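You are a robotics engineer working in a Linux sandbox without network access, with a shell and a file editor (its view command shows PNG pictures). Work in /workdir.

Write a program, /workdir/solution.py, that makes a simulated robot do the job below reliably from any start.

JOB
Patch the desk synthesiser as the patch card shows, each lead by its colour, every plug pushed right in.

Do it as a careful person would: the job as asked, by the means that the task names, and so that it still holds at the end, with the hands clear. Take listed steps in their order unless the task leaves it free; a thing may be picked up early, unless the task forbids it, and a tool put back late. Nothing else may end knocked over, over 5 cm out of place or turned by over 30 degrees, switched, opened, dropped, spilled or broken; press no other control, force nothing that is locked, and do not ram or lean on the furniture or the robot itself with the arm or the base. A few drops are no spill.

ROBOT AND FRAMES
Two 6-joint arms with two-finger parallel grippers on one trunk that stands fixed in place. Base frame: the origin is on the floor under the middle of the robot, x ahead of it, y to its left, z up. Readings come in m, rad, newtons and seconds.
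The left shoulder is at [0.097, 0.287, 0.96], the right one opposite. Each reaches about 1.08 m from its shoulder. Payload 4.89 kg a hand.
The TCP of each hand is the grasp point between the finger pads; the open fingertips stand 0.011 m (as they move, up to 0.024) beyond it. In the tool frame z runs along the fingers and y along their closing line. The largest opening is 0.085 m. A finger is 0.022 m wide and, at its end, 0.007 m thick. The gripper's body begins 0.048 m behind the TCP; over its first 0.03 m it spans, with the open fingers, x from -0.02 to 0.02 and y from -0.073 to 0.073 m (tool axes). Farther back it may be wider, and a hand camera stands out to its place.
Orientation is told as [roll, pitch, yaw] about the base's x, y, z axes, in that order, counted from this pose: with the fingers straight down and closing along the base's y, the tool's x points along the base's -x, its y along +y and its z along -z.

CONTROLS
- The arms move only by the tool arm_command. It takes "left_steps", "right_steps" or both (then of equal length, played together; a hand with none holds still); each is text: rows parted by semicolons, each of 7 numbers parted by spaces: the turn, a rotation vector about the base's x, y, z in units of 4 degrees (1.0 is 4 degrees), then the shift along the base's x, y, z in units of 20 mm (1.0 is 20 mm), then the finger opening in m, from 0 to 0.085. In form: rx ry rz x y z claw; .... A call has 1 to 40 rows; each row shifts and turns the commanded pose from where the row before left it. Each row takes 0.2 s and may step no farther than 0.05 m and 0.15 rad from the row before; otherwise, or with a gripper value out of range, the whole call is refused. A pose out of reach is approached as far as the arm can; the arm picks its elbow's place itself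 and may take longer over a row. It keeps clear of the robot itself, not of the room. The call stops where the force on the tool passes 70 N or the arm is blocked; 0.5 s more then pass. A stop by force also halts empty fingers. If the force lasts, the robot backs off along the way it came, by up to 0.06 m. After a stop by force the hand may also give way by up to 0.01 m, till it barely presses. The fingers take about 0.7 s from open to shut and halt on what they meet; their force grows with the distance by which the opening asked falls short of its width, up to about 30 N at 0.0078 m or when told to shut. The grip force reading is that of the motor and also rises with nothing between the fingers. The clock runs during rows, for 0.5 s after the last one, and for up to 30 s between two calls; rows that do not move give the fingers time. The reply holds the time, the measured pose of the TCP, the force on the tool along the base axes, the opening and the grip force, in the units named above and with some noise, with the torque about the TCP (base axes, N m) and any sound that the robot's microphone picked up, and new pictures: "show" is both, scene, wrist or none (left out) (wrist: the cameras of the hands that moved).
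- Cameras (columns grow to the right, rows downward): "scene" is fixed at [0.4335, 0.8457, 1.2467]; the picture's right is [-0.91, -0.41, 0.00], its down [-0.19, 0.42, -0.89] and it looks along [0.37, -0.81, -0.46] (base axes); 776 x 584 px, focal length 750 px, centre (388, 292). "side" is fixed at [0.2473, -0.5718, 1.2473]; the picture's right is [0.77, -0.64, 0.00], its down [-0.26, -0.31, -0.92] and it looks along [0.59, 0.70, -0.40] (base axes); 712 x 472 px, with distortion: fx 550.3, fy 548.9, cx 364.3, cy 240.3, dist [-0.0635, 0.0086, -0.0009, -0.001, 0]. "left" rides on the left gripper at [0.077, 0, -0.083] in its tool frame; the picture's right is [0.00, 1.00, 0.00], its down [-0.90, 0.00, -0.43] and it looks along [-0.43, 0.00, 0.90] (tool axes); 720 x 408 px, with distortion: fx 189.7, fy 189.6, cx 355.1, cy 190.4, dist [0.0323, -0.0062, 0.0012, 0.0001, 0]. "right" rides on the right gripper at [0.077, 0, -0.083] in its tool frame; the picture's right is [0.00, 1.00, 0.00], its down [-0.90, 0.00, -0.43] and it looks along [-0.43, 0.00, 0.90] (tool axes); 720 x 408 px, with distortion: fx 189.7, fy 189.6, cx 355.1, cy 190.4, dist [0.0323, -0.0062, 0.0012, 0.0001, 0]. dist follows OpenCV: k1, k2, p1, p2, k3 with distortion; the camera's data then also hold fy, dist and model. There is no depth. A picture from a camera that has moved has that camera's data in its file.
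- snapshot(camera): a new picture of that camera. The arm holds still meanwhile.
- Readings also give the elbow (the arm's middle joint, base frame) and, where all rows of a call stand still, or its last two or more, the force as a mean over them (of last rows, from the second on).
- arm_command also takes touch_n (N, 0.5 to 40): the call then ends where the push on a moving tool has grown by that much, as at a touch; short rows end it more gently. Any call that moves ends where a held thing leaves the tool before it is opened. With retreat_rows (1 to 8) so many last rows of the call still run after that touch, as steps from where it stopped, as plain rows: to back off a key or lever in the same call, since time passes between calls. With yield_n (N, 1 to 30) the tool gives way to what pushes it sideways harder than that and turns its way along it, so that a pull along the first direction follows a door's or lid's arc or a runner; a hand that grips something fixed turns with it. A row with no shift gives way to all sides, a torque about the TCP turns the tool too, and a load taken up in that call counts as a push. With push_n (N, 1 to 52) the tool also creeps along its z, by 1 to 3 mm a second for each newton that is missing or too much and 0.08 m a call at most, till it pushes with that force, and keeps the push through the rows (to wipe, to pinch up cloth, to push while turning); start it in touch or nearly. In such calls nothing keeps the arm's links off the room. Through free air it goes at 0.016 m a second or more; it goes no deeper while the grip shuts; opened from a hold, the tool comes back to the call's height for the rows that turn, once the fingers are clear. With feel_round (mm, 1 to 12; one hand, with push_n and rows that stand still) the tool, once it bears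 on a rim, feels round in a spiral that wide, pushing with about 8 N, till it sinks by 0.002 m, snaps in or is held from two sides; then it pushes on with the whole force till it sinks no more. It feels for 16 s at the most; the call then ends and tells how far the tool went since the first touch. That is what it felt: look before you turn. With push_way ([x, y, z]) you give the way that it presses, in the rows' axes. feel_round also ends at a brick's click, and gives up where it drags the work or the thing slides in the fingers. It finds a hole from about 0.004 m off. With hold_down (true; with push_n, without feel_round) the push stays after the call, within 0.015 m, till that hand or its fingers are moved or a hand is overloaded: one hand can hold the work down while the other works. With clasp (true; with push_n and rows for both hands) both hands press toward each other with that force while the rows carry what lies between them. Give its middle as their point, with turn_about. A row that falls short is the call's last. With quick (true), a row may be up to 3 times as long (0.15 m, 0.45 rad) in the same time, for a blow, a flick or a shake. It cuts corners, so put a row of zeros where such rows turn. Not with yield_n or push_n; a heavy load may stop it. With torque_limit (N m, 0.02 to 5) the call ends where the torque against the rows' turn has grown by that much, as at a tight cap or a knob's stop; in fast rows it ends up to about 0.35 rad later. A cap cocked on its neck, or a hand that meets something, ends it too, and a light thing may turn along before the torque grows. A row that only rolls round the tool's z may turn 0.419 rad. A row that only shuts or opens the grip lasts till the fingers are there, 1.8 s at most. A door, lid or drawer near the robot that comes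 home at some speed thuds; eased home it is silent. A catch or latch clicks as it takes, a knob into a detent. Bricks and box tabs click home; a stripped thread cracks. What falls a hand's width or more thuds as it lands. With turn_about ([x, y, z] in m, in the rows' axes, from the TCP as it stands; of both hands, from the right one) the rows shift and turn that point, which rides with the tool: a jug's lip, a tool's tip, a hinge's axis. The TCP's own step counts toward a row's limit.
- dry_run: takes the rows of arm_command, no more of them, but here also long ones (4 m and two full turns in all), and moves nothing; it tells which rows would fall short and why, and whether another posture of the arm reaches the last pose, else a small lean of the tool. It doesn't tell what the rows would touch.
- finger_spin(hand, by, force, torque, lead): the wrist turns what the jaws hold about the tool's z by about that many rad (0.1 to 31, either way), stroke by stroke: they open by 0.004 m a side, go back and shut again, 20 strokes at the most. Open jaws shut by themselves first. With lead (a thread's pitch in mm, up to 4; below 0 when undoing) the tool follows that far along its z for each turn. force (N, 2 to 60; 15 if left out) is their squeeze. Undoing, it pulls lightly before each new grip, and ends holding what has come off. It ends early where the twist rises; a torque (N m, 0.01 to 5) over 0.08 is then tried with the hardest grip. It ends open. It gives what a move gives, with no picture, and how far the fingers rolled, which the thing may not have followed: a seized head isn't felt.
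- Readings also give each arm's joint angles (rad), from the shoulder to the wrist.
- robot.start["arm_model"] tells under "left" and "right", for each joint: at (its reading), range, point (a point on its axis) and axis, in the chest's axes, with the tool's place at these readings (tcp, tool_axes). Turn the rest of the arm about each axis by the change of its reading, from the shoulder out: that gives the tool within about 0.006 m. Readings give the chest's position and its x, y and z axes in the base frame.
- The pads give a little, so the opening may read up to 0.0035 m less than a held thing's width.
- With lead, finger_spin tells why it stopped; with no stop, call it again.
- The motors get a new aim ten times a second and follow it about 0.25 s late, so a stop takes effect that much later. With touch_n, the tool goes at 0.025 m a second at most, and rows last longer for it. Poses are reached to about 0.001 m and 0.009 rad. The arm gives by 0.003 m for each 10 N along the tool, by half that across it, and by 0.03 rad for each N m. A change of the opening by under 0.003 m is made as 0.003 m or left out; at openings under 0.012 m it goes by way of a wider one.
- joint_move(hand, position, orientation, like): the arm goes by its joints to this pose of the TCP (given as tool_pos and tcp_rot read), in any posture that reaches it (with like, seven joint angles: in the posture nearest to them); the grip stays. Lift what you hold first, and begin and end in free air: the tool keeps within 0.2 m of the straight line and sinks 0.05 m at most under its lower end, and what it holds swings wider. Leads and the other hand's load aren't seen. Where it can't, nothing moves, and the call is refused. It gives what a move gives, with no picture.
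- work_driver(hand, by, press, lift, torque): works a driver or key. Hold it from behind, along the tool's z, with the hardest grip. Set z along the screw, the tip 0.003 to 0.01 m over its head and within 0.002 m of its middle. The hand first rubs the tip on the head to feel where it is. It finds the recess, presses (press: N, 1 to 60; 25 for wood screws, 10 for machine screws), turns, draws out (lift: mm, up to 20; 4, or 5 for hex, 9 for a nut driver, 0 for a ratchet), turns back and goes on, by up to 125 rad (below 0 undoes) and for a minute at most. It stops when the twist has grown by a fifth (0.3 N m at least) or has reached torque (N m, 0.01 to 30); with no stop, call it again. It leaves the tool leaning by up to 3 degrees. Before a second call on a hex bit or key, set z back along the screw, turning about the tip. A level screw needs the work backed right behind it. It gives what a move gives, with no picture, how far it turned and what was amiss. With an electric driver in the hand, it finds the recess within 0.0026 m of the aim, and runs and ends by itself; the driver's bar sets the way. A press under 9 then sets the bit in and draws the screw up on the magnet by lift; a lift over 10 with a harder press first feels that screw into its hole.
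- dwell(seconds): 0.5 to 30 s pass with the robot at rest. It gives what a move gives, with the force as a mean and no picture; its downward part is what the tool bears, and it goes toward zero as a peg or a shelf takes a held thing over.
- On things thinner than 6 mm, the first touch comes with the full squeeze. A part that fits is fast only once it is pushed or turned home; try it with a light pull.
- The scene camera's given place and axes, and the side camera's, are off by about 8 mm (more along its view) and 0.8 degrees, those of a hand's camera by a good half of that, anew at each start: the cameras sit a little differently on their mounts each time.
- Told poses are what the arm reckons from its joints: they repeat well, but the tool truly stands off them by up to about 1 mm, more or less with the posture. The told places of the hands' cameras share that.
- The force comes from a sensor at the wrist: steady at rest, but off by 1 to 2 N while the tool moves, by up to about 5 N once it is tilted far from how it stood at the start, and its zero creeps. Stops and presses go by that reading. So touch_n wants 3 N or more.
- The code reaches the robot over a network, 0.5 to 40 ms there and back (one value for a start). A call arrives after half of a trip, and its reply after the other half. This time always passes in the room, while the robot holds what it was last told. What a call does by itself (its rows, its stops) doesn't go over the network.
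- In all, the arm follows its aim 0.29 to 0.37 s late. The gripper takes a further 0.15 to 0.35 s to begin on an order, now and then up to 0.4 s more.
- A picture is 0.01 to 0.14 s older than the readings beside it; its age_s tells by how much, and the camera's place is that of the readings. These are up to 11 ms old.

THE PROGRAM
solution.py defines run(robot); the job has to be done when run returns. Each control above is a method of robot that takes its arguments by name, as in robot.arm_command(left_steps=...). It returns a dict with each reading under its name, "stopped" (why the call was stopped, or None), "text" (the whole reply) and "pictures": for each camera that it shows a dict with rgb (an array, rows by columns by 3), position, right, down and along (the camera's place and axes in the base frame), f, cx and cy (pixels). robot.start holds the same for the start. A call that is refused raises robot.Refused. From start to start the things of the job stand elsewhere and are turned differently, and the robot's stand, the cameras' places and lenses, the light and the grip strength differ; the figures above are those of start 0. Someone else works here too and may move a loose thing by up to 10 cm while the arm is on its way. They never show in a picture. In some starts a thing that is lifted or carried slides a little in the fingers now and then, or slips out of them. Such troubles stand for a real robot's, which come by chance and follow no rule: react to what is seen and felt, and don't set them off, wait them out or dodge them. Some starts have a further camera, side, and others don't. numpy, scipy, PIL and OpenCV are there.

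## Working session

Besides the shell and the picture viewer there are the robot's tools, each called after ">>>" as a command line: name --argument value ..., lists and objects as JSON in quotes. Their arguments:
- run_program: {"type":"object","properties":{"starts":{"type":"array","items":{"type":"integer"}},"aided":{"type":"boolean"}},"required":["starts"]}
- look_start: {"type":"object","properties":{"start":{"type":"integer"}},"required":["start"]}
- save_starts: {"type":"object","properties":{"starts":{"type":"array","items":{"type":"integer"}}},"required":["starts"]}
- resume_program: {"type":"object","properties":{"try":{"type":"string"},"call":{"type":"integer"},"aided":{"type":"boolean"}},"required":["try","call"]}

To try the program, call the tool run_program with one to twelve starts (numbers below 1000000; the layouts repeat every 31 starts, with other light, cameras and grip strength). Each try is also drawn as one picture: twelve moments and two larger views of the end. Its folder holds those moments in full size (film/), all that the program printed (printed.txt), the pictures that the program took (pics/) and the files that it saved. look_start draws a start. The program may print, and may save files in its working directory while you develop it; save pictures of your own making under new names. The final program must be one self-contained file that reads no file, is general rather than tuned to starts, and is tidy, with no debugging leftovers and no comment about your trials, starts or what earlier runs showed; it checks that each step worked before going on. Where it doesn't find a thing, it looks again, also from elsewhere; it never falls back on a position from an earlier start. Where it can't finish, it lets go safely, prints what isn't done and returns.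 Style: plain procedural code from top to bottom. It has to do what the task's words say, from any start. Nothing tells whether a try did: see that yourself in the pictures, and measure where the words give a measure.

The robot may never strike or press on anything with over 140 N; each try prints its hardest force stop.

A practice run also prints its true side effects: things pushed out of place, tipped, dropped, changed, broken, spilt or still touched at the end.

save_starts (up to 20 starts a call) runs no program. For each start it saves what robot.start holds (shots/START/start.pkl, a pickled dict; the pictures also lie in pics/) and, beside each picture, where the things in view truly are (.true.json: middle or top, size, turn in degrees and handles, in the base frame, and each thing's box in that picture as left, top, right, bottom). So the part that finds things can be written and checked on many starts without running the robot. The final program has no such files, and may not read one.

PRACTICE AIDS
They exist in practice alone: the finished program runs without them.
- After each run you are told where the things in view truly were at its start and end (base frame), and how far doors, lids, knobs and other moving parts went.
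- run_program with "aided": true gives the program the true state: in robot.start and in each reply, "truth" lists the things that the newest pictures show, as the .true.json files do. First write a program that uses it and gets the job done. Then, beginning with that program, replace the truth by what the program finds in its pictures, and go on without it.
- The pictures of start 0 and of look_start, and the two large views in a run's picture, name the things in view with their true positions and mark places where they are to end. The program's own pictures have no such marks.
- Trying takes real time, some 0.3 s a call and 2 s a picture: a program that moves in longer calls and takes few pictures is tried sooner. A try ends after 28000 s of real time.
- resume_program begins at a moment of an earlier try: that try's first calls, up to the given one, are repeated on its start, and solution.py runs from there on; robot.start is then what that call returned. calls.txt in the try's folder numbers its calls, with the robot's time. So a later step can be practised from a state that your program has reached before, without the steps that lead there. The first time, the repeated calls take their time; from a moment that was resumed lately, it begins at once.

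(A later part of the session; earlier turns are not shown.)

View /workdir/view/a.png

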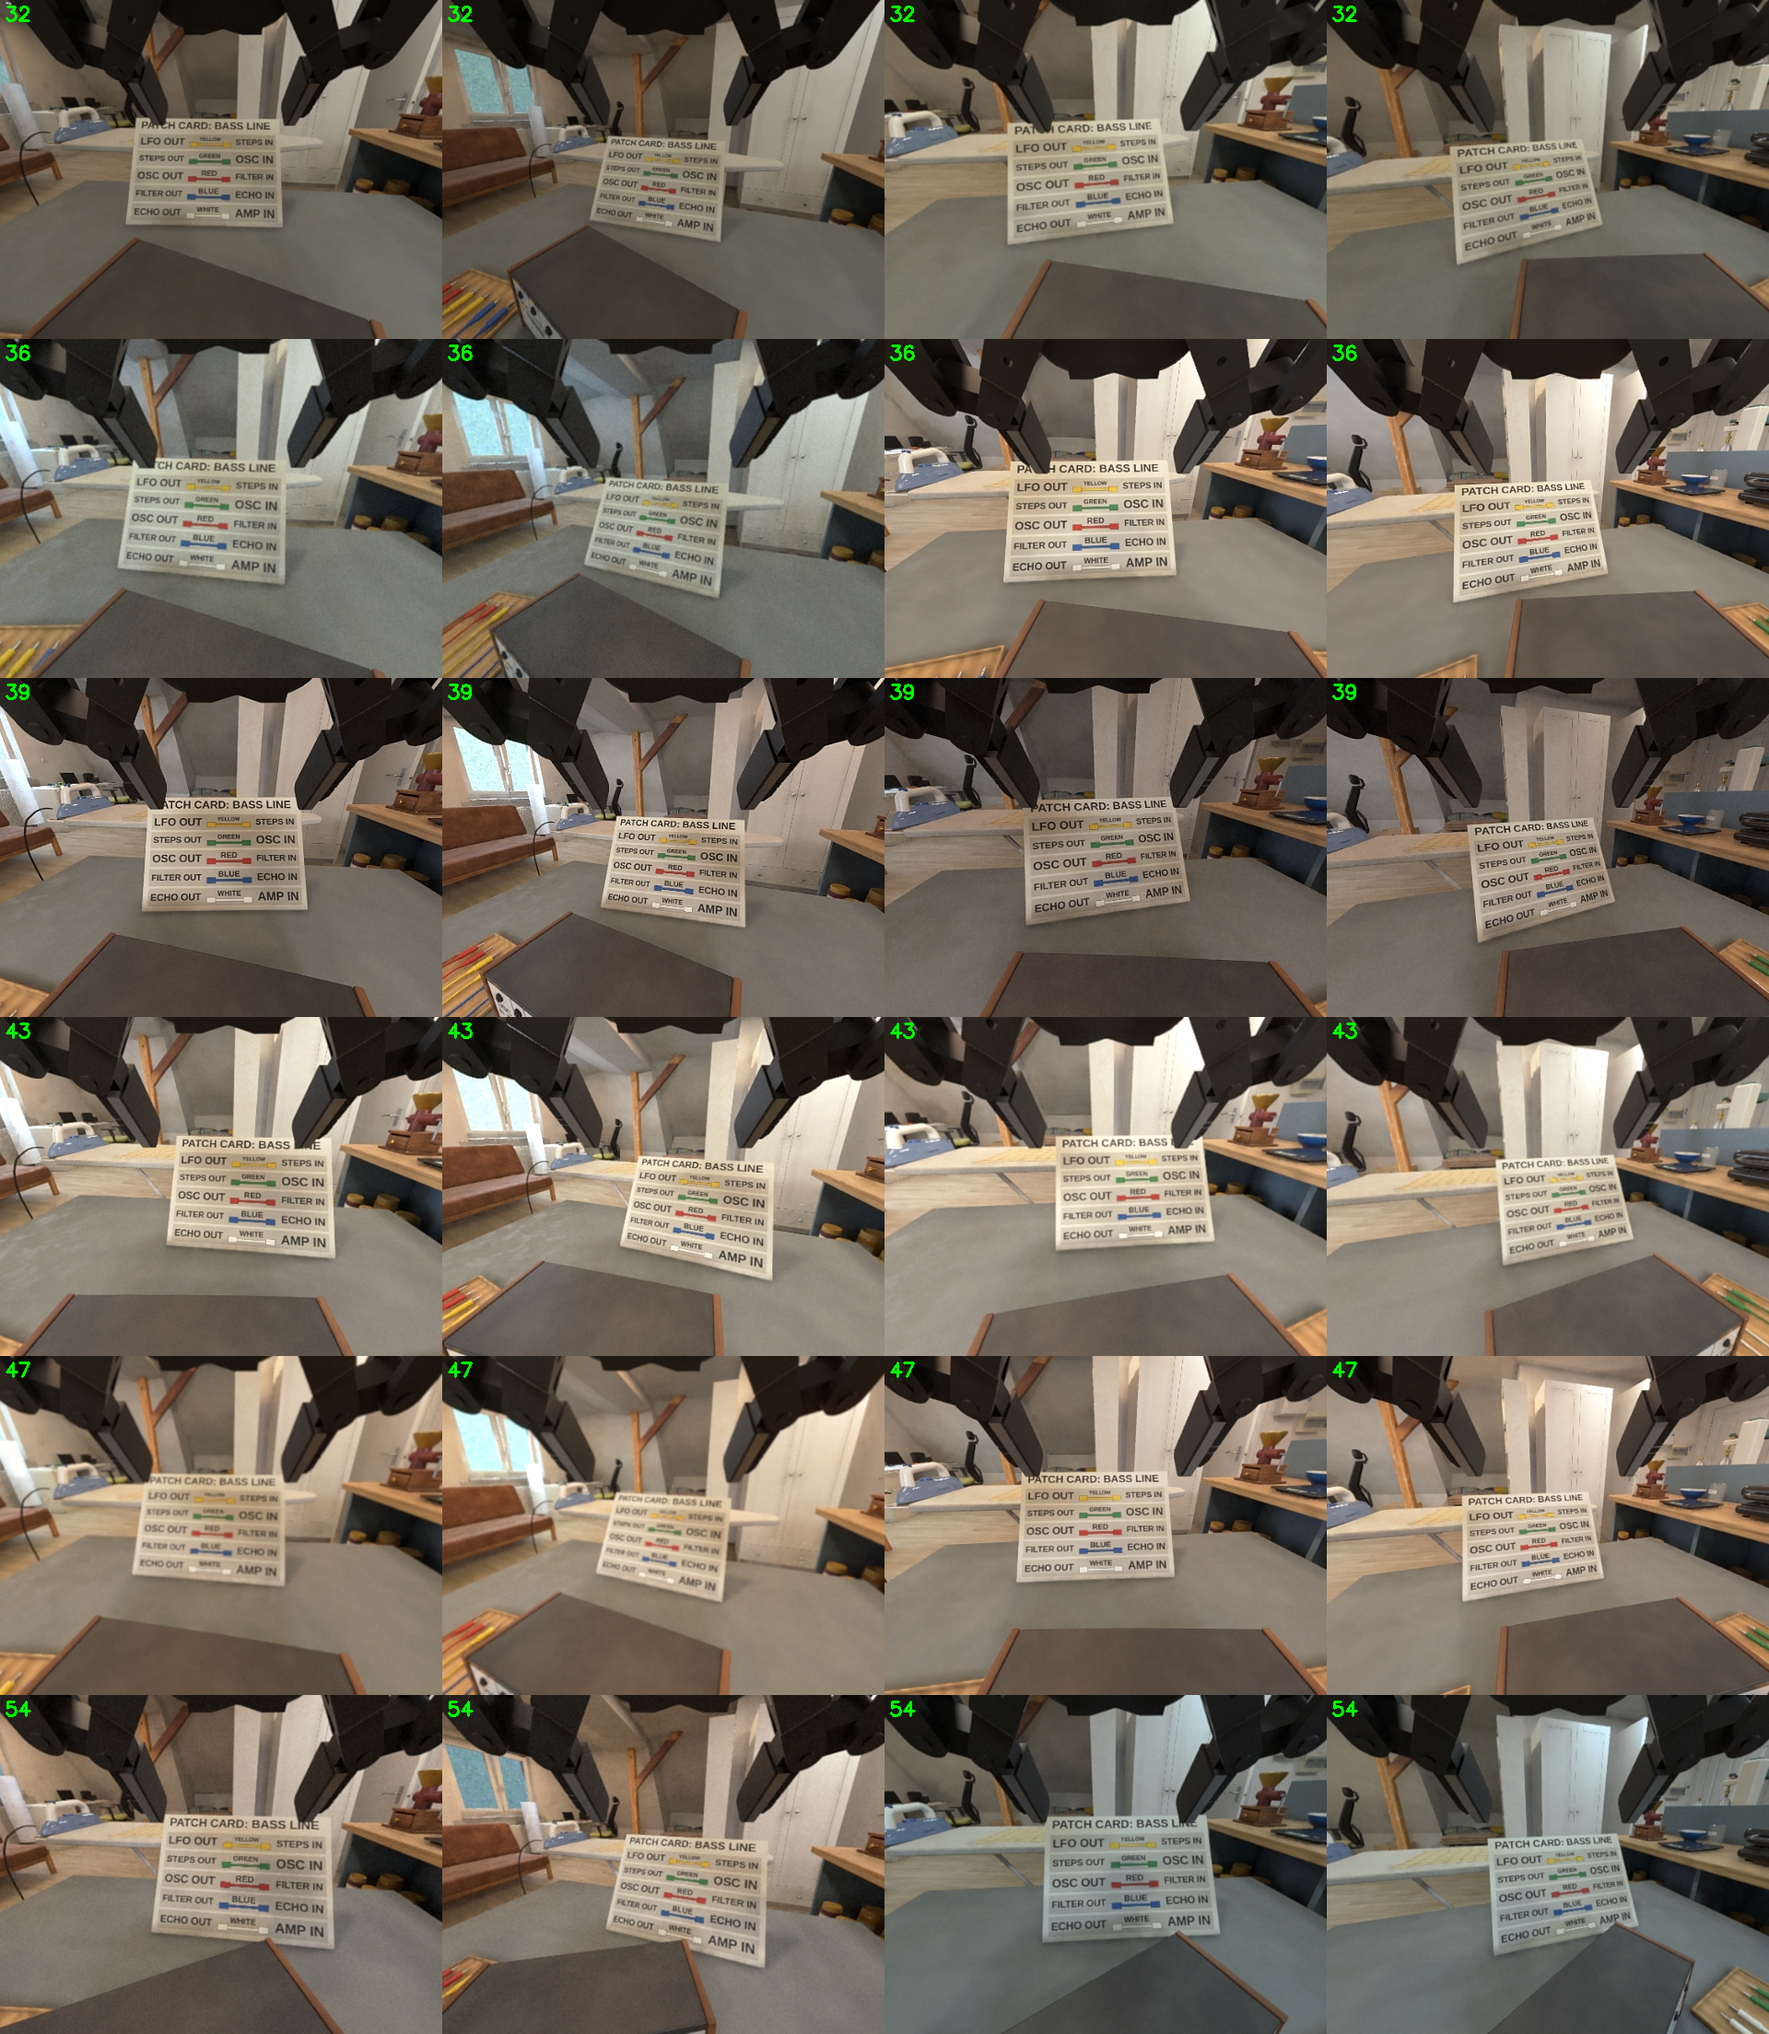

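View /workdir/view/b.png

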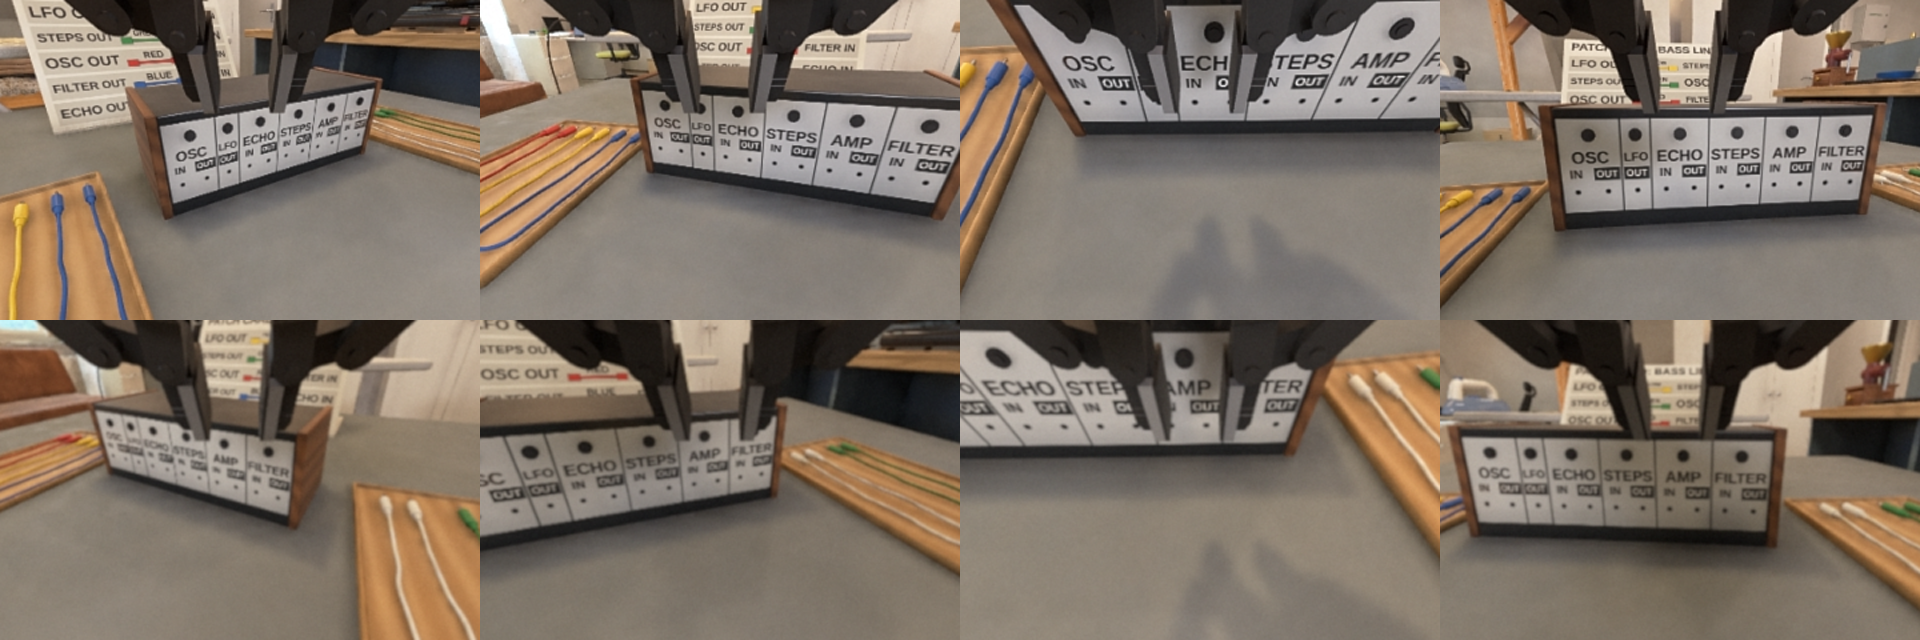

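```bash
cd /workdir/dev && ls -la && cat build.sh && cat p1_base.py
```

```text
total 208
drwxr-xr-x  2 agent agent  4096 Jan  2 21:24 .
drwxr-xr-x 10 agent agent  4096 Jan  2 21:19 ..
-rw-r--r--  1 agent agent  1899 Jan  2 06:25 ba.py
-rwxr-xr-x  1 agent agent   183 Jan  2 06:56 build.sh
-rw-r--r--  1 agent agent   834 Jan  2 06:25 cam.py
-rw-r--r--  1 agent agent   674 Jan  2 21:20 card_probe.py
-rw-r--r--  1 agent agent 65524 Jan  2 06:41 layouts.pkl
-rw-r--r--  1 agent agent  2912 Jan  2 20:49 log_tail.py
-rw-r--r--  1 agent agent  1197 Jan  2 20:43 lv.py
-rw-r--r--  1 agent agent 11686 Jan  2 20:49 p1_base.py
-rw-r--r--  1 agent agent  8295 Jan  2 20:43 p2_plugs.py
-rw-r--r--  1 agent agent     0 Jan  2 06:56 p2b_card.py
-rw-r--r--  1 agent agent  6906 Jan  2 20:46 p3_arms.py
-rw-r--r--  1 agent agent 20653 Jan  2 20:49 p4_job.py
-rw-r--r--  1 agent agent  1398 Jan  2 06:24 probe_lib.py
-rw-r--r--  1 agent agent   700 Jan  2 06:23 sheet.py
-rw-r--r--  1 agent agent  1066 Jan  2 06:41 stats.py
-rw-r--r--  1 agent agent  2483 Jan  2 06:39 survey_run.py
-rw-r--r--  1 agent agent  2394 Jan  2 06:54 t1.py
-rw-r--r--  1 agent agent  1417 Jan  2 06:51 t2.py
-rw-r--r--  1 agent agent   761 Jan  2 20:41 t3.py
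-rw-r--r--  1 agent agent  1288 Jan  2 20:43 t4.py
-rw-r--r--  1 agent agent   645 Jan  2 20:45 t5.py
-rw-r--r--  1 agent agent  1037 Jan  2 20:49 t6.py
-rw-r--r--  1 agent agent   750 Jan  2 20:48 t7.py
-rw-r--r--  1 agent agent   563 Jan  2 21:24 t8.py
-rw-r--r--  1 agent agent  1892 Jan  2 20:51 tr.py
#!/bin/bash
cd /workdir/dev
cat p1_base.py p2_plugs.py p2b_card.py p3_arms.py p4_job.py "$@" > ../solution.py 2>/dev/null
python3 -m py_compile ../solution.py && wc -l ../solution.py
"""Patch the desk synthesiser as its patch card shows."""
from itertools import product

import cv2
import numpy as np
from PIL import Image, ImageDraw, ImageFont
from scipy import ndimage
from scipy.optimize import least_squares, linear_sum_assignment
from scipy.spatial.distance import cdist
from scipy.spatial.transform import Rotation

UP = np.array([0.0, 0.0, 1.0])
TOOL_DOWN = np.diag([-1.0, 1.0, -1.0])
HANDS = ('left', 'right')
OTHER = {'left': 'right', 'right': 'left'}
SIDE = {'left': 1.0, 'right': -1.0}
ARM_ROOT = {hand: np.array([0.06, SIDE[hand] * 0.42, 0.96]) for hand in HANDS}

# The synthesiser, measured from its middle jack: to the right, into the case, upward.
JACKS = ['OSC IN', 'OSC OUT', 'LFO OUT', 'ECHO IN', 'ECHO OUT', 'STEPS IN', 'STEPS OUT',
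         'AMP IN', 'AMP OUT', 'FILTER IN', 'FILTER OUT']
JACK_POINTS = np.array([[(i - 5) * 0.027, 0.0, 0.0] for i in range(len(JACKS))])
KNOB_POINTS = np.array([[(i - 5) * 0.027, -0.0005, 0.053] for i in (0.5, 2, 3.5, 5.5, 7.5, 9.5)])
PANEL_DOTS = np.vstack([JACK_POINTS, KNOB_POINTS])
JACK_HEIGHT = 0.040
CASE_LOW = np.array([-0.160, -0.003, -JACK_HEIGHT])
CASE_HIGH = np.array([0.160, 0.131, 0.079])
JACK_GUESS = 0.78

# A plug is x, y, z of its barrel's middle, its yaw and its pitch. Lengths run from there toward the pin.
COLOURS = ('red', 'yellow', 'green', 'blue', 'white')
RADIUS = 0.0055
SHOULDER = 0.013
PIN = 0.014
TIP = SHOULDER + PIN
BOOT_END = -0.023
PLUG_PARTS = [((SHOULDER, RADIUS), (-SHOULDER, RADIUS)), ((-SHOULDER, 0.004), (BOOT_END, 0.0027))]
TRAY_FLOOR = 0.005

# A hand's pose is x, y, z of its pinch point (near the fingertips), its yaw, lean and roll.
PINCH = 0.021
GRIP_BACK = 0.003
GRIP_LEAN = 0.21
OPENING = 0.024
TRAVEL_HEIGHT = 0.17
CARRY_HEIGHT = 0.075
STIFFNESS = 4500.0
HOLD_DOWN = 35


# ---------------------------------------------------------------- geometry

def turn(axis, angle):
    return Rotation.from_euler(axis, angle).as_matrix()


def heading(yaw):
    return np.array([np.cos(yaw), np.sin(yaw), 0.0])


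def wrap(angle):
    return (angle + np.pi) % (2 * np.pi) - np.pi


def ramp(values, low, high):
    return np.clip((values - low) / (high - low), 0, 1)


def aim(yaw, lean, roll=0.0):
    """Tool axes with the fingers pointing down, leaning ahead along the heading."""
    return turn('z', yaw) @ turn('x', roll) @ turn('y', -lean) @ TOOL_DOWN


def panel_axes(panel):
    """Columns: right, into the case, up. A panel is x, y, z of its middle jack and its yaw."""
    return turn('z', panel[3] - np.pi / 2)


def on_panel(panel, points):
    return panel[:3] + np.asarray(points) @ panel_axes(panel).T


def from_panel(panel, points):
    return (np.asarray(points) - panel[:3]) @ panel_axes(panel)


# ---------------------------------------------------------------- cameras

def mounted(picture, mount):
    """The picture with its told pose corrected by the camera's mounting error."""
    u, _, vt = np.linalg.svd(np.array([picture['right'], picture['down'], picture['along']], float).T)
    axes = u @ vt
    return dict(picture, eye=np.asarray(picture['position']) + axes @ mount[:3],
                axes=axes @ Rotation.from_rotvec(mount[3:]).as_matrix())


def project(view, points):
    """Pixels of base-frame points; what lies outside the lens's field goes far off the picture."""
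    local = (np.asarray(points) - view['eye']) @ view['axes']
    depth = np.maximum(local[..., 2], 1e-6)
    x, y = local[..., 0] / depth, local[..., 1] / depth
    k1, k2, p1, p2, k3 = view.get('dist', np.zeros(5))
    r2 = np.minimum(x * x + y * y, 5.5)
    gain = 1 + r2 * (k1 + r2 * (k2 + r2 * k3))
    xd = x * gain + 2 * p1 * x * y + p2 * (r2 + 2 * x * x)
    yd = y * gain + p1 * (r2 + 2 * y * y) + 2 * p2 * x * y
    pixels = np.stack([view['f'] * xd + view['cx'], view.get('fy', view['f']) * yd + view['cy']], -1)
    return np.where((r2 < 5.5)[..., None], pixels, -1000.0)


def sample(image, pixels, outside=np.nan):
    """Values of a float image at pixels of any shape."""
    flat = np.asarray(pixels, np.float32).reshape(-1, 2)
    count = len(flat)
    flat = np.resize(flat, (-(-count // 1024), 1024, 2))
    values = cv2.remap(image, flat, None, cv2.INTER_LINEAR, borderMode=cv2.BORDER_CONSTANT,
                       borderValue=(outside,) * 4)
    return values.reshape((-1,) + image.shape[2:])[:count].reshape(pixels.shape[:-1] + image.shape[2:])


def free_pixels(view, pinch):
    """1 where the own gripper, nearly shut, is not in the picture."""
    mask = np.ones(view['rgb'].shape[:2], np.uint8)
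    half = np.array([[30, -16], [50, -6], [54, 22], [104, 30], [150, 76], [310, 230]])
    outline = project(view, pinch) + np.vstack([half, half[::-1] * [-1, 1]])
    return cv2.fillPoly(mask, [outline.astype(np.int32)], 0)


def grey(view):
    return view['rgb'].astype(np.float32).mean(axis=2)


# ---------------------------------------------------------------- the panel

def panel_pattern():
    """Spots of the front that are dark (-1) or bright (+1)."""
    across = JACK_POINTS[:, 0]
    dark = [(x, 0.053) for x in KNOB_POINTS[:, 0]] * 3 + [(x, -0.029) for x in across]
    dark += [(x, 0.017) for x, name in zip(across, JACKS) if name.endswith('OUT')]
    dark += [(side * 0.155, z) for side in (-1, 1) for z in (-0.01, 0.02, 0.05)]
    dark += [(x, 0.073) for x in across[::2]]
    bright = [(x, -0.012) for x in across] + [(x, 0.003) for x in across[:-1] + 0.008]
    bright += [(x + side * 0.014, 0.053) for x in np.delete(KNOB_POINTS[:, 0], 1) for side in (-1, 1)] * 2
    points = np.array([(x, 0.0, z) for x, z in dark + bright])
    return points, np.r_[-np.ones(len(dark)), np.ones(len(bright))]


def shades(view):
    """The picture's log brightness, with NaN where the own gripper is in the way."""
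    image = 2 * np.log(cv2.GaussianBlur(grey(view), (0, 0), 0.8) + 80)
    return np.where(view.get('free', 1) > 0, image, np.nan).astype(np.float32)


def learn_front(views, panel):
    """The front as these views show it: spots and their shades."""
    across, up = np.meshgrid(np.arange(-0.1575, 0.16, 0.0025), np.arange(-0.037, 0.076, 0.0025))
    points = np.stack([across, 0 * across, up], -1)
    layers = np.ma.masked_invalid([sample(shades(view), project(view, on_panel(panel, points))) for view in views])
    front = np.ma.median(layers - np.ma.median(layers, axis=(1, 2), keepdims=True), axis=0).filled(0.0)
    return points[1::3, 1::3].reshape(-1, 3), ndimage.gaussian_filter(front, 0.6)[1::3, 1::3].ravel()


def search_panel(views, pattern, centre, spans, steps):
    """The best (panel, likeness) on a grid of x, y and yaw round the centre."""
    points, wanted = pattern
    offsets = [np.arange(-span, span + step / 2, step) for span, step in zip(spans, steps)]
    places = centre[:3] + np.stack(np.meshgrid(offsets[0], offsets[1], [0.0]), -1).reshape(-1, 3)
    images = [shades(view) for view in views]
    best = (centre, -1.0)
    for yaw in centre[3] + offsets[2]:
        spots = places[:, None] + points @ turn('z', yaw - np.pi / 2).T
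        likeness = 0.0
        for view, image in zip(views, images):
            values = sample(image, project(view, spots))
            seen = np.isfinite(values)
            count = seen.sum(axis=1, keepdims=True) + 1e-6
            pair = [(both - both.sum(axis=1, keepdims=True) / count) * seen
                    for both in (np.nan_to_num(values), wanted * seen)]
            match = (pair[0] * pair[1]).sum(axis=1) / np.prod(np.linalg.norm(pair, axis=2) + 0.5, axis=0)
            likeness = likeness + match * ramp(seen.mean(axis=1), 0.0, 0.7) / len(views)
        if likeness.max() > best[1]:
            best = (np.r_[places[likeness.argmax()], yaw], likeness.max())
    return best


def panel_dots(view, panel, reach):
    """(index, pixel) of the jacks and knobs seen as clean dark dots within reach of where they should be."""
    image = grey(view)
    found = []
    for index, dot in enumerate(PANEL_DOTS):
        radius = 0.0055 if index < len(JACKS) else 0.0105
        x, z = np.meshgrid(*[np.linspace(-radius, radius, 31)] * 2)
        patch = np.stack([x, 0 * x, z], -1)
        spread = np.hypot(x, z) / radius
        centre = dot.copy()
        for _ in range(5):
            values = sample(image, project(view, on_panel(panel, centre + patch)), 0.0)
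            ring = values[(spread > 0.85) & (spread <= 1.0)]
            ground = max(np.median(ring), 1.0)
            weight = np.clip(0.85 - values / ground, 0, None) * (spread < 0.9) + 1e-9
            centre += (patch * weight[..., None]).sum(axis=(0, 1)) / weight.sum()
        clean = ring.std() < 0.09 * ground and ground > 40 and weight.max() > 0.1
        if clean and np.linalg.norm(centre - dot) < reach:
            found.append((index, project(view, on_panel(panel, centre))))
    return found


def calibrate(pictures, panel):
    """Fit the panel and both cameras' mounts to pictures, given as (hand, picture), from many sides."""
    def mount(state, hand):
        return state[4:].reshape(2, 6)[HANDS.index(hand)]

    def misfit(state, dots):
        rows = [(project(mounted(picture, mount(state, hand)), on_panel(state[:4], PANEL_DOTS[[i for i, _ in seen]]))
                 - [pixel for _, pixel in seen]).ravel() for (hand, picture), seen in zip(pictures, dots) if seen]
        return np.concatenate(rows + [state[4:] * np.tile([40, 40, 40, 20, 20, 20], 2)])

    state = np.r_[panel, np.zeros(12)]
    for first in (True, False):
        dots = []
        for hand, picture in pictures:
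            view = mounted(picture, mount(state, hand))
            dots.append(panel_dots(view, settle_panel(view, state[:4]) if first else state[:4], 0.004))
        fit = least_squares(misfit, state, args=(dots,), x_scale=1e-3, loss='soft_l1', f_scale=0.3)
        state = fit.x
    counts = {hand: sum(len(seen) for (h, _), seen in zip(pictures, dots) if h == hand) for hand in HANDS}
    good = min(counts.values()) >= 25 and np.median(np.abs(fit.fun)) < 0.3
    return state[:4], {hand: mount(state, hand) for hand in HANDS}, good


def settle_panel(view, panel):
    """The panel shifted by up to a centimetre to where this one view shows it."""
    tries = [search_panel([view], panel_pattern(), panel + [0, 0, dz, 0], (0.01, 0.01, 0.03), (0.002, 0.002, 0.015))
             for dz in (-0.004, 0.0, 0.004)]
    return max(tries, key=lambda found: found[1])[0]


def refit_panel(view, panel, least_dots):
    """The panel's pose made exact by the dots in one view, or None where they do not bear it out."""
    def misfit(change):
        points = on_panel(panel + np.insert(change, 2, 0), PANEL_DOTS[[index for index, _ in dots]])
        return np.r_[(project(view, points) - [pixel for _, pixel in dots]).ravel(), change * [100, 100, 20]]

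    dots = panel_dots(view, panel, 0.003)
    if len(dots) < least_dots:
        return None
    fit = least_squares(misfit, np.zeros(3), x_scale=1e-3, loss='soft_l1', f_scale=0.3)
    return panel + np.insert(fit.x, 2, 0) if np.median(np.abs(fit.fun)) < 0.5 else None


def track_panel(view, front, panel):
    """The panel's pose in a view of its whole front, or None. It may have been moved from the given one."""
    sparse = (front[0][::3], front[1][::3])
    found = []
    for rough in (panel, search_panel([view], sparse, panel, (0.126, 0.126, 0.48), (0.007, 0.007, 0.06))[0]):
        for step in (0.003, 0.001):
            rough, likeness = search_panel([view], front, rough, np.array([3, 3, 24]) * step, np.array([1, 1, 8]) * step)
        found.append((likeness, rough))
    likeness, rough = max(found, key=lambda entry: entry[0])
    return refit_panel(view, rough, 5) if likeness > 0.55 else None
```

```bash
cd /workdir/dev && cat p2_plugs.py && cat p3_arms.py
```

```text
# ---------------------------------------------------------------- plugs and cables

def table_colour(view, panel):
    """The camera's colour cast, taken from the grey table before the panel."""
    spots = np.stack(np.meshgrid(np.linspace(-0.1, 0.1, 15), np.linspace(-0.17, -0.05, 10), [-JACK_HEIGHT]), -1)
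    colour = np.nanmedian(sample(view['rgb'].astype(np.float32), project(view, on_panel(panel, spots[:, :, 0]))),
                          axis=(0, 1))
    return (colour / colour.mean()).astype(np.float32)


def colour_maps(view):
    """How much each pixel looks like each lead, like wood and like the table, from 0 to 1."""
    rgb = cv2.GaussianBlur(view['rgb'].astype(np.float32), (0, 0), 0.6) / view['cast'] + 3
    nearest_open = ndimage.distance_transform_edt(view['open'] == 0, return_distances=False, return_indices=True)
    around = cv2.medianBlur(np.clip(rgb[tuple(nearest_open)], 1, 255).astype(np.uint8), 51).astype(np.float32)
    r, g, b = np.moveaxis(rgb / rgb.sum(axis=2, keepdims=True), 2, 0)
    r0, _, b0 = np.moveaxis(around / around.sum(axis=2, keepdims=True), 2, 0)
    light = rgb[..., 1] / around[..., 1]
    greener = (r0 - r) / np.maximum(g - 0.333, 0.005)
    whiter = (rgb[..., 2] - around[..., 2]) / np.maximum(1.55 * around[..., 1] - around[..., 2], 1)
    maps = {'red': ramp(g, 0.32, 0.225) * ramp(r - b, 0.03, 0.10),
            'yellow': ramp(g, 0.342, 0.388) * ramp(greener, 0.45, 0.2),
            'green': ramp(g, 0.345, 0.445) * ramp(greener, 0.1, 0.35),
            'blue': (ramp((b - r + r0 - b0) / np.maximum(0.25 + r0 - b0, 0.2), 0.12, 0.9)
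                     * ramp(g, 0.355, 0.34) * np.maximum(ramp(light, 1.15, 1.0), ramp(b - r, 0.06, 0.12))),
            'white': ramp(whiter, 0.12, 0.9) * ramp(light, 1.03, 1.2) * ramp(b - r, 0.12, 0.06)}
    maps['lead'] = np.max([maps[colour] for colour in COLOURS], axis=0)
    maps['wood'] = ramp(r - b, 0.07, 0.13) * (1 - maps['lead'])
    maps['table'] = ramp(r - b, 0.13, 0.07) * (1 - maps['lead'])
    return maps


def box_points(low, high, spacing):
    """Points spread over the faces of a box."""
    grid = np.stack(np.meshgrid(*[np.linspace(a, b, int(np.ceil((b - a) / spacing)) + 1)
                                  for a, b in zip(low, high)]), -1).reshape(-1, 3)
    return grid[(np.isclose(grid, low) | np.isclose(grid, high)).any(axis=1)]


def open_pixels(view, panel, taken):
    """1 where the picture shows neither the own gripper, nor the case, nor the plugs in the taken jacks."""
    mask = view['free'].copy()
    boxes = [(CASE_LOW - 0.003, CASE_HIGH + 0.003)]
    boxes += [(JACK_POINTS[jack] - [0.009, 0.040, 0.009], JACK_POINTS[jack] + [0.009, 0, 0.009]) for jack in taken]
    for low, high in boxes:
        pixels = project(view, on_panel(panel, box_points(low, high, 0.008)))
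        pixels = pixels[pixels[:, 0] > -999]
        if len(pixels) > 2:
            cv2.fillConvexPoly(mask, cv2.convexHull(pixels.astype(np.int32)), 0)
    return mask.astype(np.float32)


def seen_at(view, name, points):
    """One of the view's maps at base-frame points; 0 where they are hidden."""
    pixels = project(view, points)
    return sample(view['maps'][name], pixels, 0.0) * sample(view['open'], pixels, 0.0)


def plug_axes(plug):
    """Columns: toward the pin, to its left, up."""
    return turn('z', plug[3]) @ turn('y', -plug[4])


def level_grid(centre, yaw, ahead, across):
    """Points of a level plane, by rows along the heading and columns to its left."""
    return centre + ahead[:, None, None] * heading(yaw) + across[None, :, None] * heading(yaw + np.pi / 2)


def plug_stencil(yaw, cell):
    """A filter that answers to a barrel with a boot behind it and nothing before or beside it."""
    span = np.arange(-16, 17) * cell
    ahead = span[:, None] * np.cos(yaw) + span[None] * np.sin(yaw)
    aside = np.abs(span[None] * np.cos(yaw) - span[:, None] * np.sin(yaw))
    zones = [(1.0, (np.abs(ahead) < 0.012) & (aside < 0.0042)),
             (0.4, (ahead < -0.014) & (ahead > -0.023) & (aside < 0.0022)),
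             (-0.8, (ahead > 0.017) & (ahead < 0.023) & (aside < 0.0045)),
             (-0.6, (np.abs(ahead) < 0.012) & (aside > 0.0085) & (aside < 0.0115))]
    return sum(weight * zone / zone.sum() for weight, zone in zones).astype(np.float32) / 1.4


def spot_plugs(view, colour, centre, span):
    """Rough poses of this colour's plugs that lie within span of the centre, the likeliest first."""
    cell = 0.0015
    steps = np.arange(-span, span, cell)
    grid = level_grid(centre, 0.0, steps, steps)
    sight = grid - view['eye']
    plan = seen_at(view, colour, grid) * (-sight[..., 2] > 0.45 * np.linalg.norm(sight, axis=-1))
    yaws = np.arange(-np.pi, np.pi, np.pi / 18)
    answers = np.array([cv2.filter2D(plan.astype(np.float32), -1, plug_stencil(yaw, cell)) for yaw in yaws])
    best = answers.max(axis=0)
    peaks = np.argwhere((best == ndimage.maximum_filter(best, 7)) & (best > 0.4))
    plugs = []
    for row, column in sorted(peaks, key=lambda peak: -best[tuple(peak)])[:6]:
        if all(np.linalg.norm(grid[row, column] - other[:3]) > 0.010 for other in plugs):
            plugs.append(np.r_[grid[row, column], yaws[answers[:, row, column].argmax()], 0.0])
    return plugs


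def outline_distance(view, plug, pixels):
    """Distance in pixels from the outline that the plug would have, below zero inside it."""
    angles = np.linspace(0, 2 * np.pi, 16, endpoint=False)
    distances = []
    for part in PLUG_PARTS:
        rings = np.vstack([np.stack([0 * angles + along, radius * np.cos(angles), radius * np.sin(angles)], -1)
                           for along, radius in part])
        points = project(view, plug[:3] + rings @ plug_axes(plug).T)
        hull = points[cv2.convexHull(points.astype(np.float32), returnPoints=False)[:, 0]]
        edges = np.roll(hull, -1, axis=0) - hull
        normals = edges[:, ::-1] * [1, -1] / (np.linalg.norm(edges, axis=1, keepdims=True) + 1e-9)
        distances.append((pixels @ normals.T - (hull * normals).sum(axis=1)).max(axis=1))
    return np.min(distances, axis=0)


def plug_pixels(view, colour, plug):
    """The pixels on and round a plug that tell where it is, and their colour values."""
    middle = project(view, plug[:3])
    scale = view['f'] / np.linalg.norm(plug[:3] - view['eye'])
    steps = np.arange(-int(0.045 * scale), int(0.045 * scale) + 1)
    pixels = np.round(middle) + np.stack(np.meshgrid(steps, steps), -1).reshape(-1, 2)
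    tail = project(view, plug[:3] + (BOOT_END + 0.002) * plug_axes(plug)[:, 0])
    values = sample(view['maps'][colour], pixels, 0.0)
    keep = (outline_distance(view, plug, pixels) < 2.5 + 0.002 * scale) & ((pixels - tail) @ (middle - tail) > 0)
    keep &= (sample(view['open'], pixels, 0.0) > 0.99) & (sample(view['maps']['lead'], pixels, 0.0) < values + 0.3)
    return pixels[keep], values[keep]


def fit_plug(views, colour, plug, slack):
    """The plug's pose that best explains the views, and how well it does, from 0 to 1.

    The height and pitch keep to the given ones as far as the views do not tell more than slack (m, rad) allows.
    """
    def covers(pose, view, pixels):
        return 1 / (1 + np.exp(np.clip(outline_distance(view, pose, pixels) / 0.55, -30, 30)))

    def misfit(pose, seen):
        rows = [(pose[[2, 4]] - plug[[2, 4]]) / slack * 0.5]
        for view, pixels, values in seen:
            cover = covers(pose, view, pixels)
            rows.append(values - cover * np.clip(values @ cover / (cover @ cover + 1e-9), 0.6, 1.1))
        return np.concatenate(rows)

    pose = np.array(plug, float)
    for _ in range(2):
        seen = [(view, *plug_pixels(view, colour, pose)) for view in views]
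        seen = [entry for entry in seen if len(entry[1]) > 60]
        if not seen:
            return pose, 0.0
        units = np.array([0.001, 0.001, 0.001, 0.05, 0.05])
        start = pose
        pose = start + units * least_squares(lambda change: misfit(start + units * (change - 1), seen), np.ones(5),
                                             diff_step=0.02, loss='soft_l1', f_scale=0.3, max_nfev=15).x - units
    view, pixels, values = seen[-1]
    return pose, float(np.nan_to_num(np.corrcoef(covers(pose, view, pixels), values + 1e-6 * pixels[:, 0])[0, 1]))


# ---------------------------------------------------------------- the arms

def pose_of(job, hand):
    axes = Rotation.from_euler('xyz', job['now'][hand + '_tcp_rot']).as_matrix() @ TOOL_DOWN
    yaw, roll, pitch = Rotation.from_matrix(axes @ TOOL_DOWN).as_euler('ZXY')
    return np.r_[job['now'][hand + '_tool_pos'] + PINCH * axes[:, 2], yaw, -pitch, roll]


def shifted(pose, shift):
    return np.r_[pose[:3] + shift, pose[3:]]


def table_height(job):
    return job['panel'][2] - JACK_HEIGHT


def at_height(job, pose, height):
    return np.r_[pose[:2], table_height(job) + height, pose[3:]]


def wrist_of(hand, pose):
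    """The wrist's outer and inner joint, and the heading of the plane that the arm bends in."""
    fingers = aim(*pose[3:])[:, 2]
    outer = pose[:3] - (0.242 + PINCH) * fingers
    x, y, _ = outer - ARM_ROOT[hand]
    out = heading(np.arctan2(y, x) + SIDE[hand] * np.arcsin(0.127 / max(np.hypot(x, y), 0.2)))
    link = np.cross(fingers, np.cross(UP, out))
    return outer, outer - 0.1 * link * np.sign(link @ out) / np.linalg.norm(link), out


def in_reach(hand, pose):
    """Whether the arm gets there without stretching straight or winding up its wrist."""
    _, inner, out = wrist_of(hand, pose)
    stretch = inner - ARM_ROOT[hand]
    return np.hypot(stretch @ out, stretch[2]) < 0.80 and abs(pose[3]) < 2.4


def hand_points(pose, opening):
    """Points round the fingers, the knuckles and the camera."""
    heights = np.arange(0.0, 0.17, 0.008)
    half = opening / 2
    across = np.interp(heights, [0.0, 0.012, 0.037, 0.05, 0.088, 0.10, 0.125],
                       [half + 0.007, half + 0.012, half + 0.014, half + 0.030, 0.066, 0.066, 0.045])
    deep = np.interp(heights, [0.037, 0.045, 0.10, 0.12], [0.011, 0.02, 0.02, 0.04])
    points = [np.stack([x * deep, y * across, 0.003 - heights], -1) for x in (-1, 1) for y in np.linspace(-1, 1, 5)]
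    camera = box_points(np.array([0.04, -0.045, -0.15]), np.array([0.105, 0.045, -0.085]), 0.025)
    return pose[:3] + np.vstack(points + [camera]) @ aim(*pose[3:]).T


def case_gap(job, points):
    """The least distance of the points from the synthesiser; below zero inside it."""
    local = from_panel(job['panel'], points)
    beyond = np.maximum(CASE_LOW - local, local - CASE_HIGH)
    return float(np.min(np.linalg.norm(np.maximum(beyond, 0), axis=-1) + np.minimum(beyond.max(axis=-1), 0)))


def hands_gap(poses):
    """The least distance between the two hands, wrists and forearms at these poses."""
    balls = []
    for hand, pose in poses.items():
        outer, inner, out = wrist_of(hand, pose)
        forearm = inner + SIDE[hand] * 0.127 * np.cross(UP, out)
        joints = [0.4 * pose[:3] + 0.6 * outer, outer, inner, forearm, forearm - 0.2 * out]
        arm = np.vstack([np.linspace(a, b, 5) for a, b in zip(joints, joints[1:])])
        fingers = hand_points(pose, OPENING)
        balls.append((np.vstack([arm, fingers]), np.r_[np.full(len(arm), 0.06), np.zeros(len(fingers))]))
    (first, first_radii), (second, second_radii) = balls
    return (cdist(first, second) - first_radii[:, None] - second_radii).min()


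def steps_along(stops, stride):
    """Poses from the first stop through the others, close enough together for one row each."""
    poses = [stops[0]]
    for start, end in zip(stops, stops[1:]):
        count = max(np.linalg.norm(end[:3] - start[:3]) / stride, np.linalg.norm(end[3:] - start[3:]) / 0.12, 1)
        poses += list(np.linspace(start, end, int(np.ceil(count)) + 1)[1:])
    return poses


def move(job, hand, stops, stride=0.04, rest=2, **options):
    """Take the hand through the stops. Returns why it was stopped on the way, or None."""
    poses = steps_along([pose_of(job, hand)] + list(stops), stride)
    axes = [aim(*pose[3:]) for pose in poses]
    tcps = [pose[:3] - PINCH * tool[:, 2] for pose, tool in zip(poses, axes)]
    rows = [np.r_[Rotation.from_matrix(axes[i + 1] @ axes[i].T).as_rotvec(degrees=True) / 4,
                  (tcps[i + 1] - tcps[i]) / 0.02] for i in range(len(poses) - 1)]
    return play(job, hand, rows + [np.zeros(6)] * rest, **options)


def nudge(job, hand, shift, stride=0.001, rest=2, **options):
    """Shift the commanded pose, which lies ahead of the measured one while the hand presses."""
    count = max(int(np.ceil(np.linalg.norm(shift) / stride)), 1)
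    return play(job, hand, [np.r_[0, 0, 0, shift / 0.02 / count]] * count + [np.zeros(6)] * rest, **options)


def play(job, hand, rows, **options):
    for first in range(0, len(rows), 40):
        text = ';'.join(' '.join('%.5f' % value for value in np.r_[row, job['claw'][hand]])
                        for row in rows[first:first + 40])
        job['now'] = job['robot'].arm_command(**{hand + '_steps': text}, **options)
        job['heard'] += ' '.join(line for line in job['now']['text'].splitlines() if 'heard' in line)
        if job['now']['stopped']:
            return job['now']['stopped']
    return None


def set_fingers(job, hand, opening):
    job['claw'][hand] = opening
    play(job, hand, [np.zeros(6)] * 3)


def holds_plug(job, hand):
    return 0.007 < job['now'][hand + '_grip_width'] < 0.0135


def route_gap(job, stops, opening):
    return min(case_gap(job, hand_points(pose, opening)) for pose in steps_along(stops, 0.015))


def travel(job, hand, goal):
    """Take the empty hand to the goal: straight where that is well clear of everything, else over the top."""
    start = pose_of(job, hand)
    stops = [start, goal]
    ends = min(route_gap(job, [pose], job['claw'][hand]) for pose in stops)
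    low = min(start[2], goal[2]) < table_height(job) + 0.065 and np.linalg.norm(goal[:2] - start[:2]) > 0.04
    if low or route_gap(job, stops, job['claw'][hand]) < min(0.02, ends - 0.001):
        for height in (0.075, 0.11, TRAVEL_HEIGHT):
            tops = [at_height(job, pose, max(height, pose[2] - table_height(job))) for pose in (start, goal)]
            stops = [start] + tops + [goal]
            if route_gap(job, tops, job['claw'][hand]) > 0.02:
                break
    return move(job, hand, stops[1:])


def park_pose(hand):
    return np.array([0.60, SIDE[hand] * 0.30, 1.02, -SIDE[hand] * 0.3, 0.45, 0.0])


def take_turn(job, hand):
    """Get the other hand out of the way before this one works."""
    other = OTHER[hand]
    if np.linalg.norm(pose_of(job, other)[:3] - park_pose(other)[:3]) > 0.02:
        travel(job, other, park_pose(other))


def snapshot(job, hand):
    return job['robot'].snapshot(camera=hand)['pictures'][hand]


def look(job, hand):
    """A new view from the hand, with all that is needed to read it."""
    view = mounted(snapshot(job, hand), job['mounts'][hand])
    view.update(free=free_pixels(view, pose_of(job, hand)[:3]), cast=job['casts'][hand])
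    view['open'] = open_pixels(view, job['panel'], job['taken'])
    view['maps'] = colour_maps(view)
    return view
```

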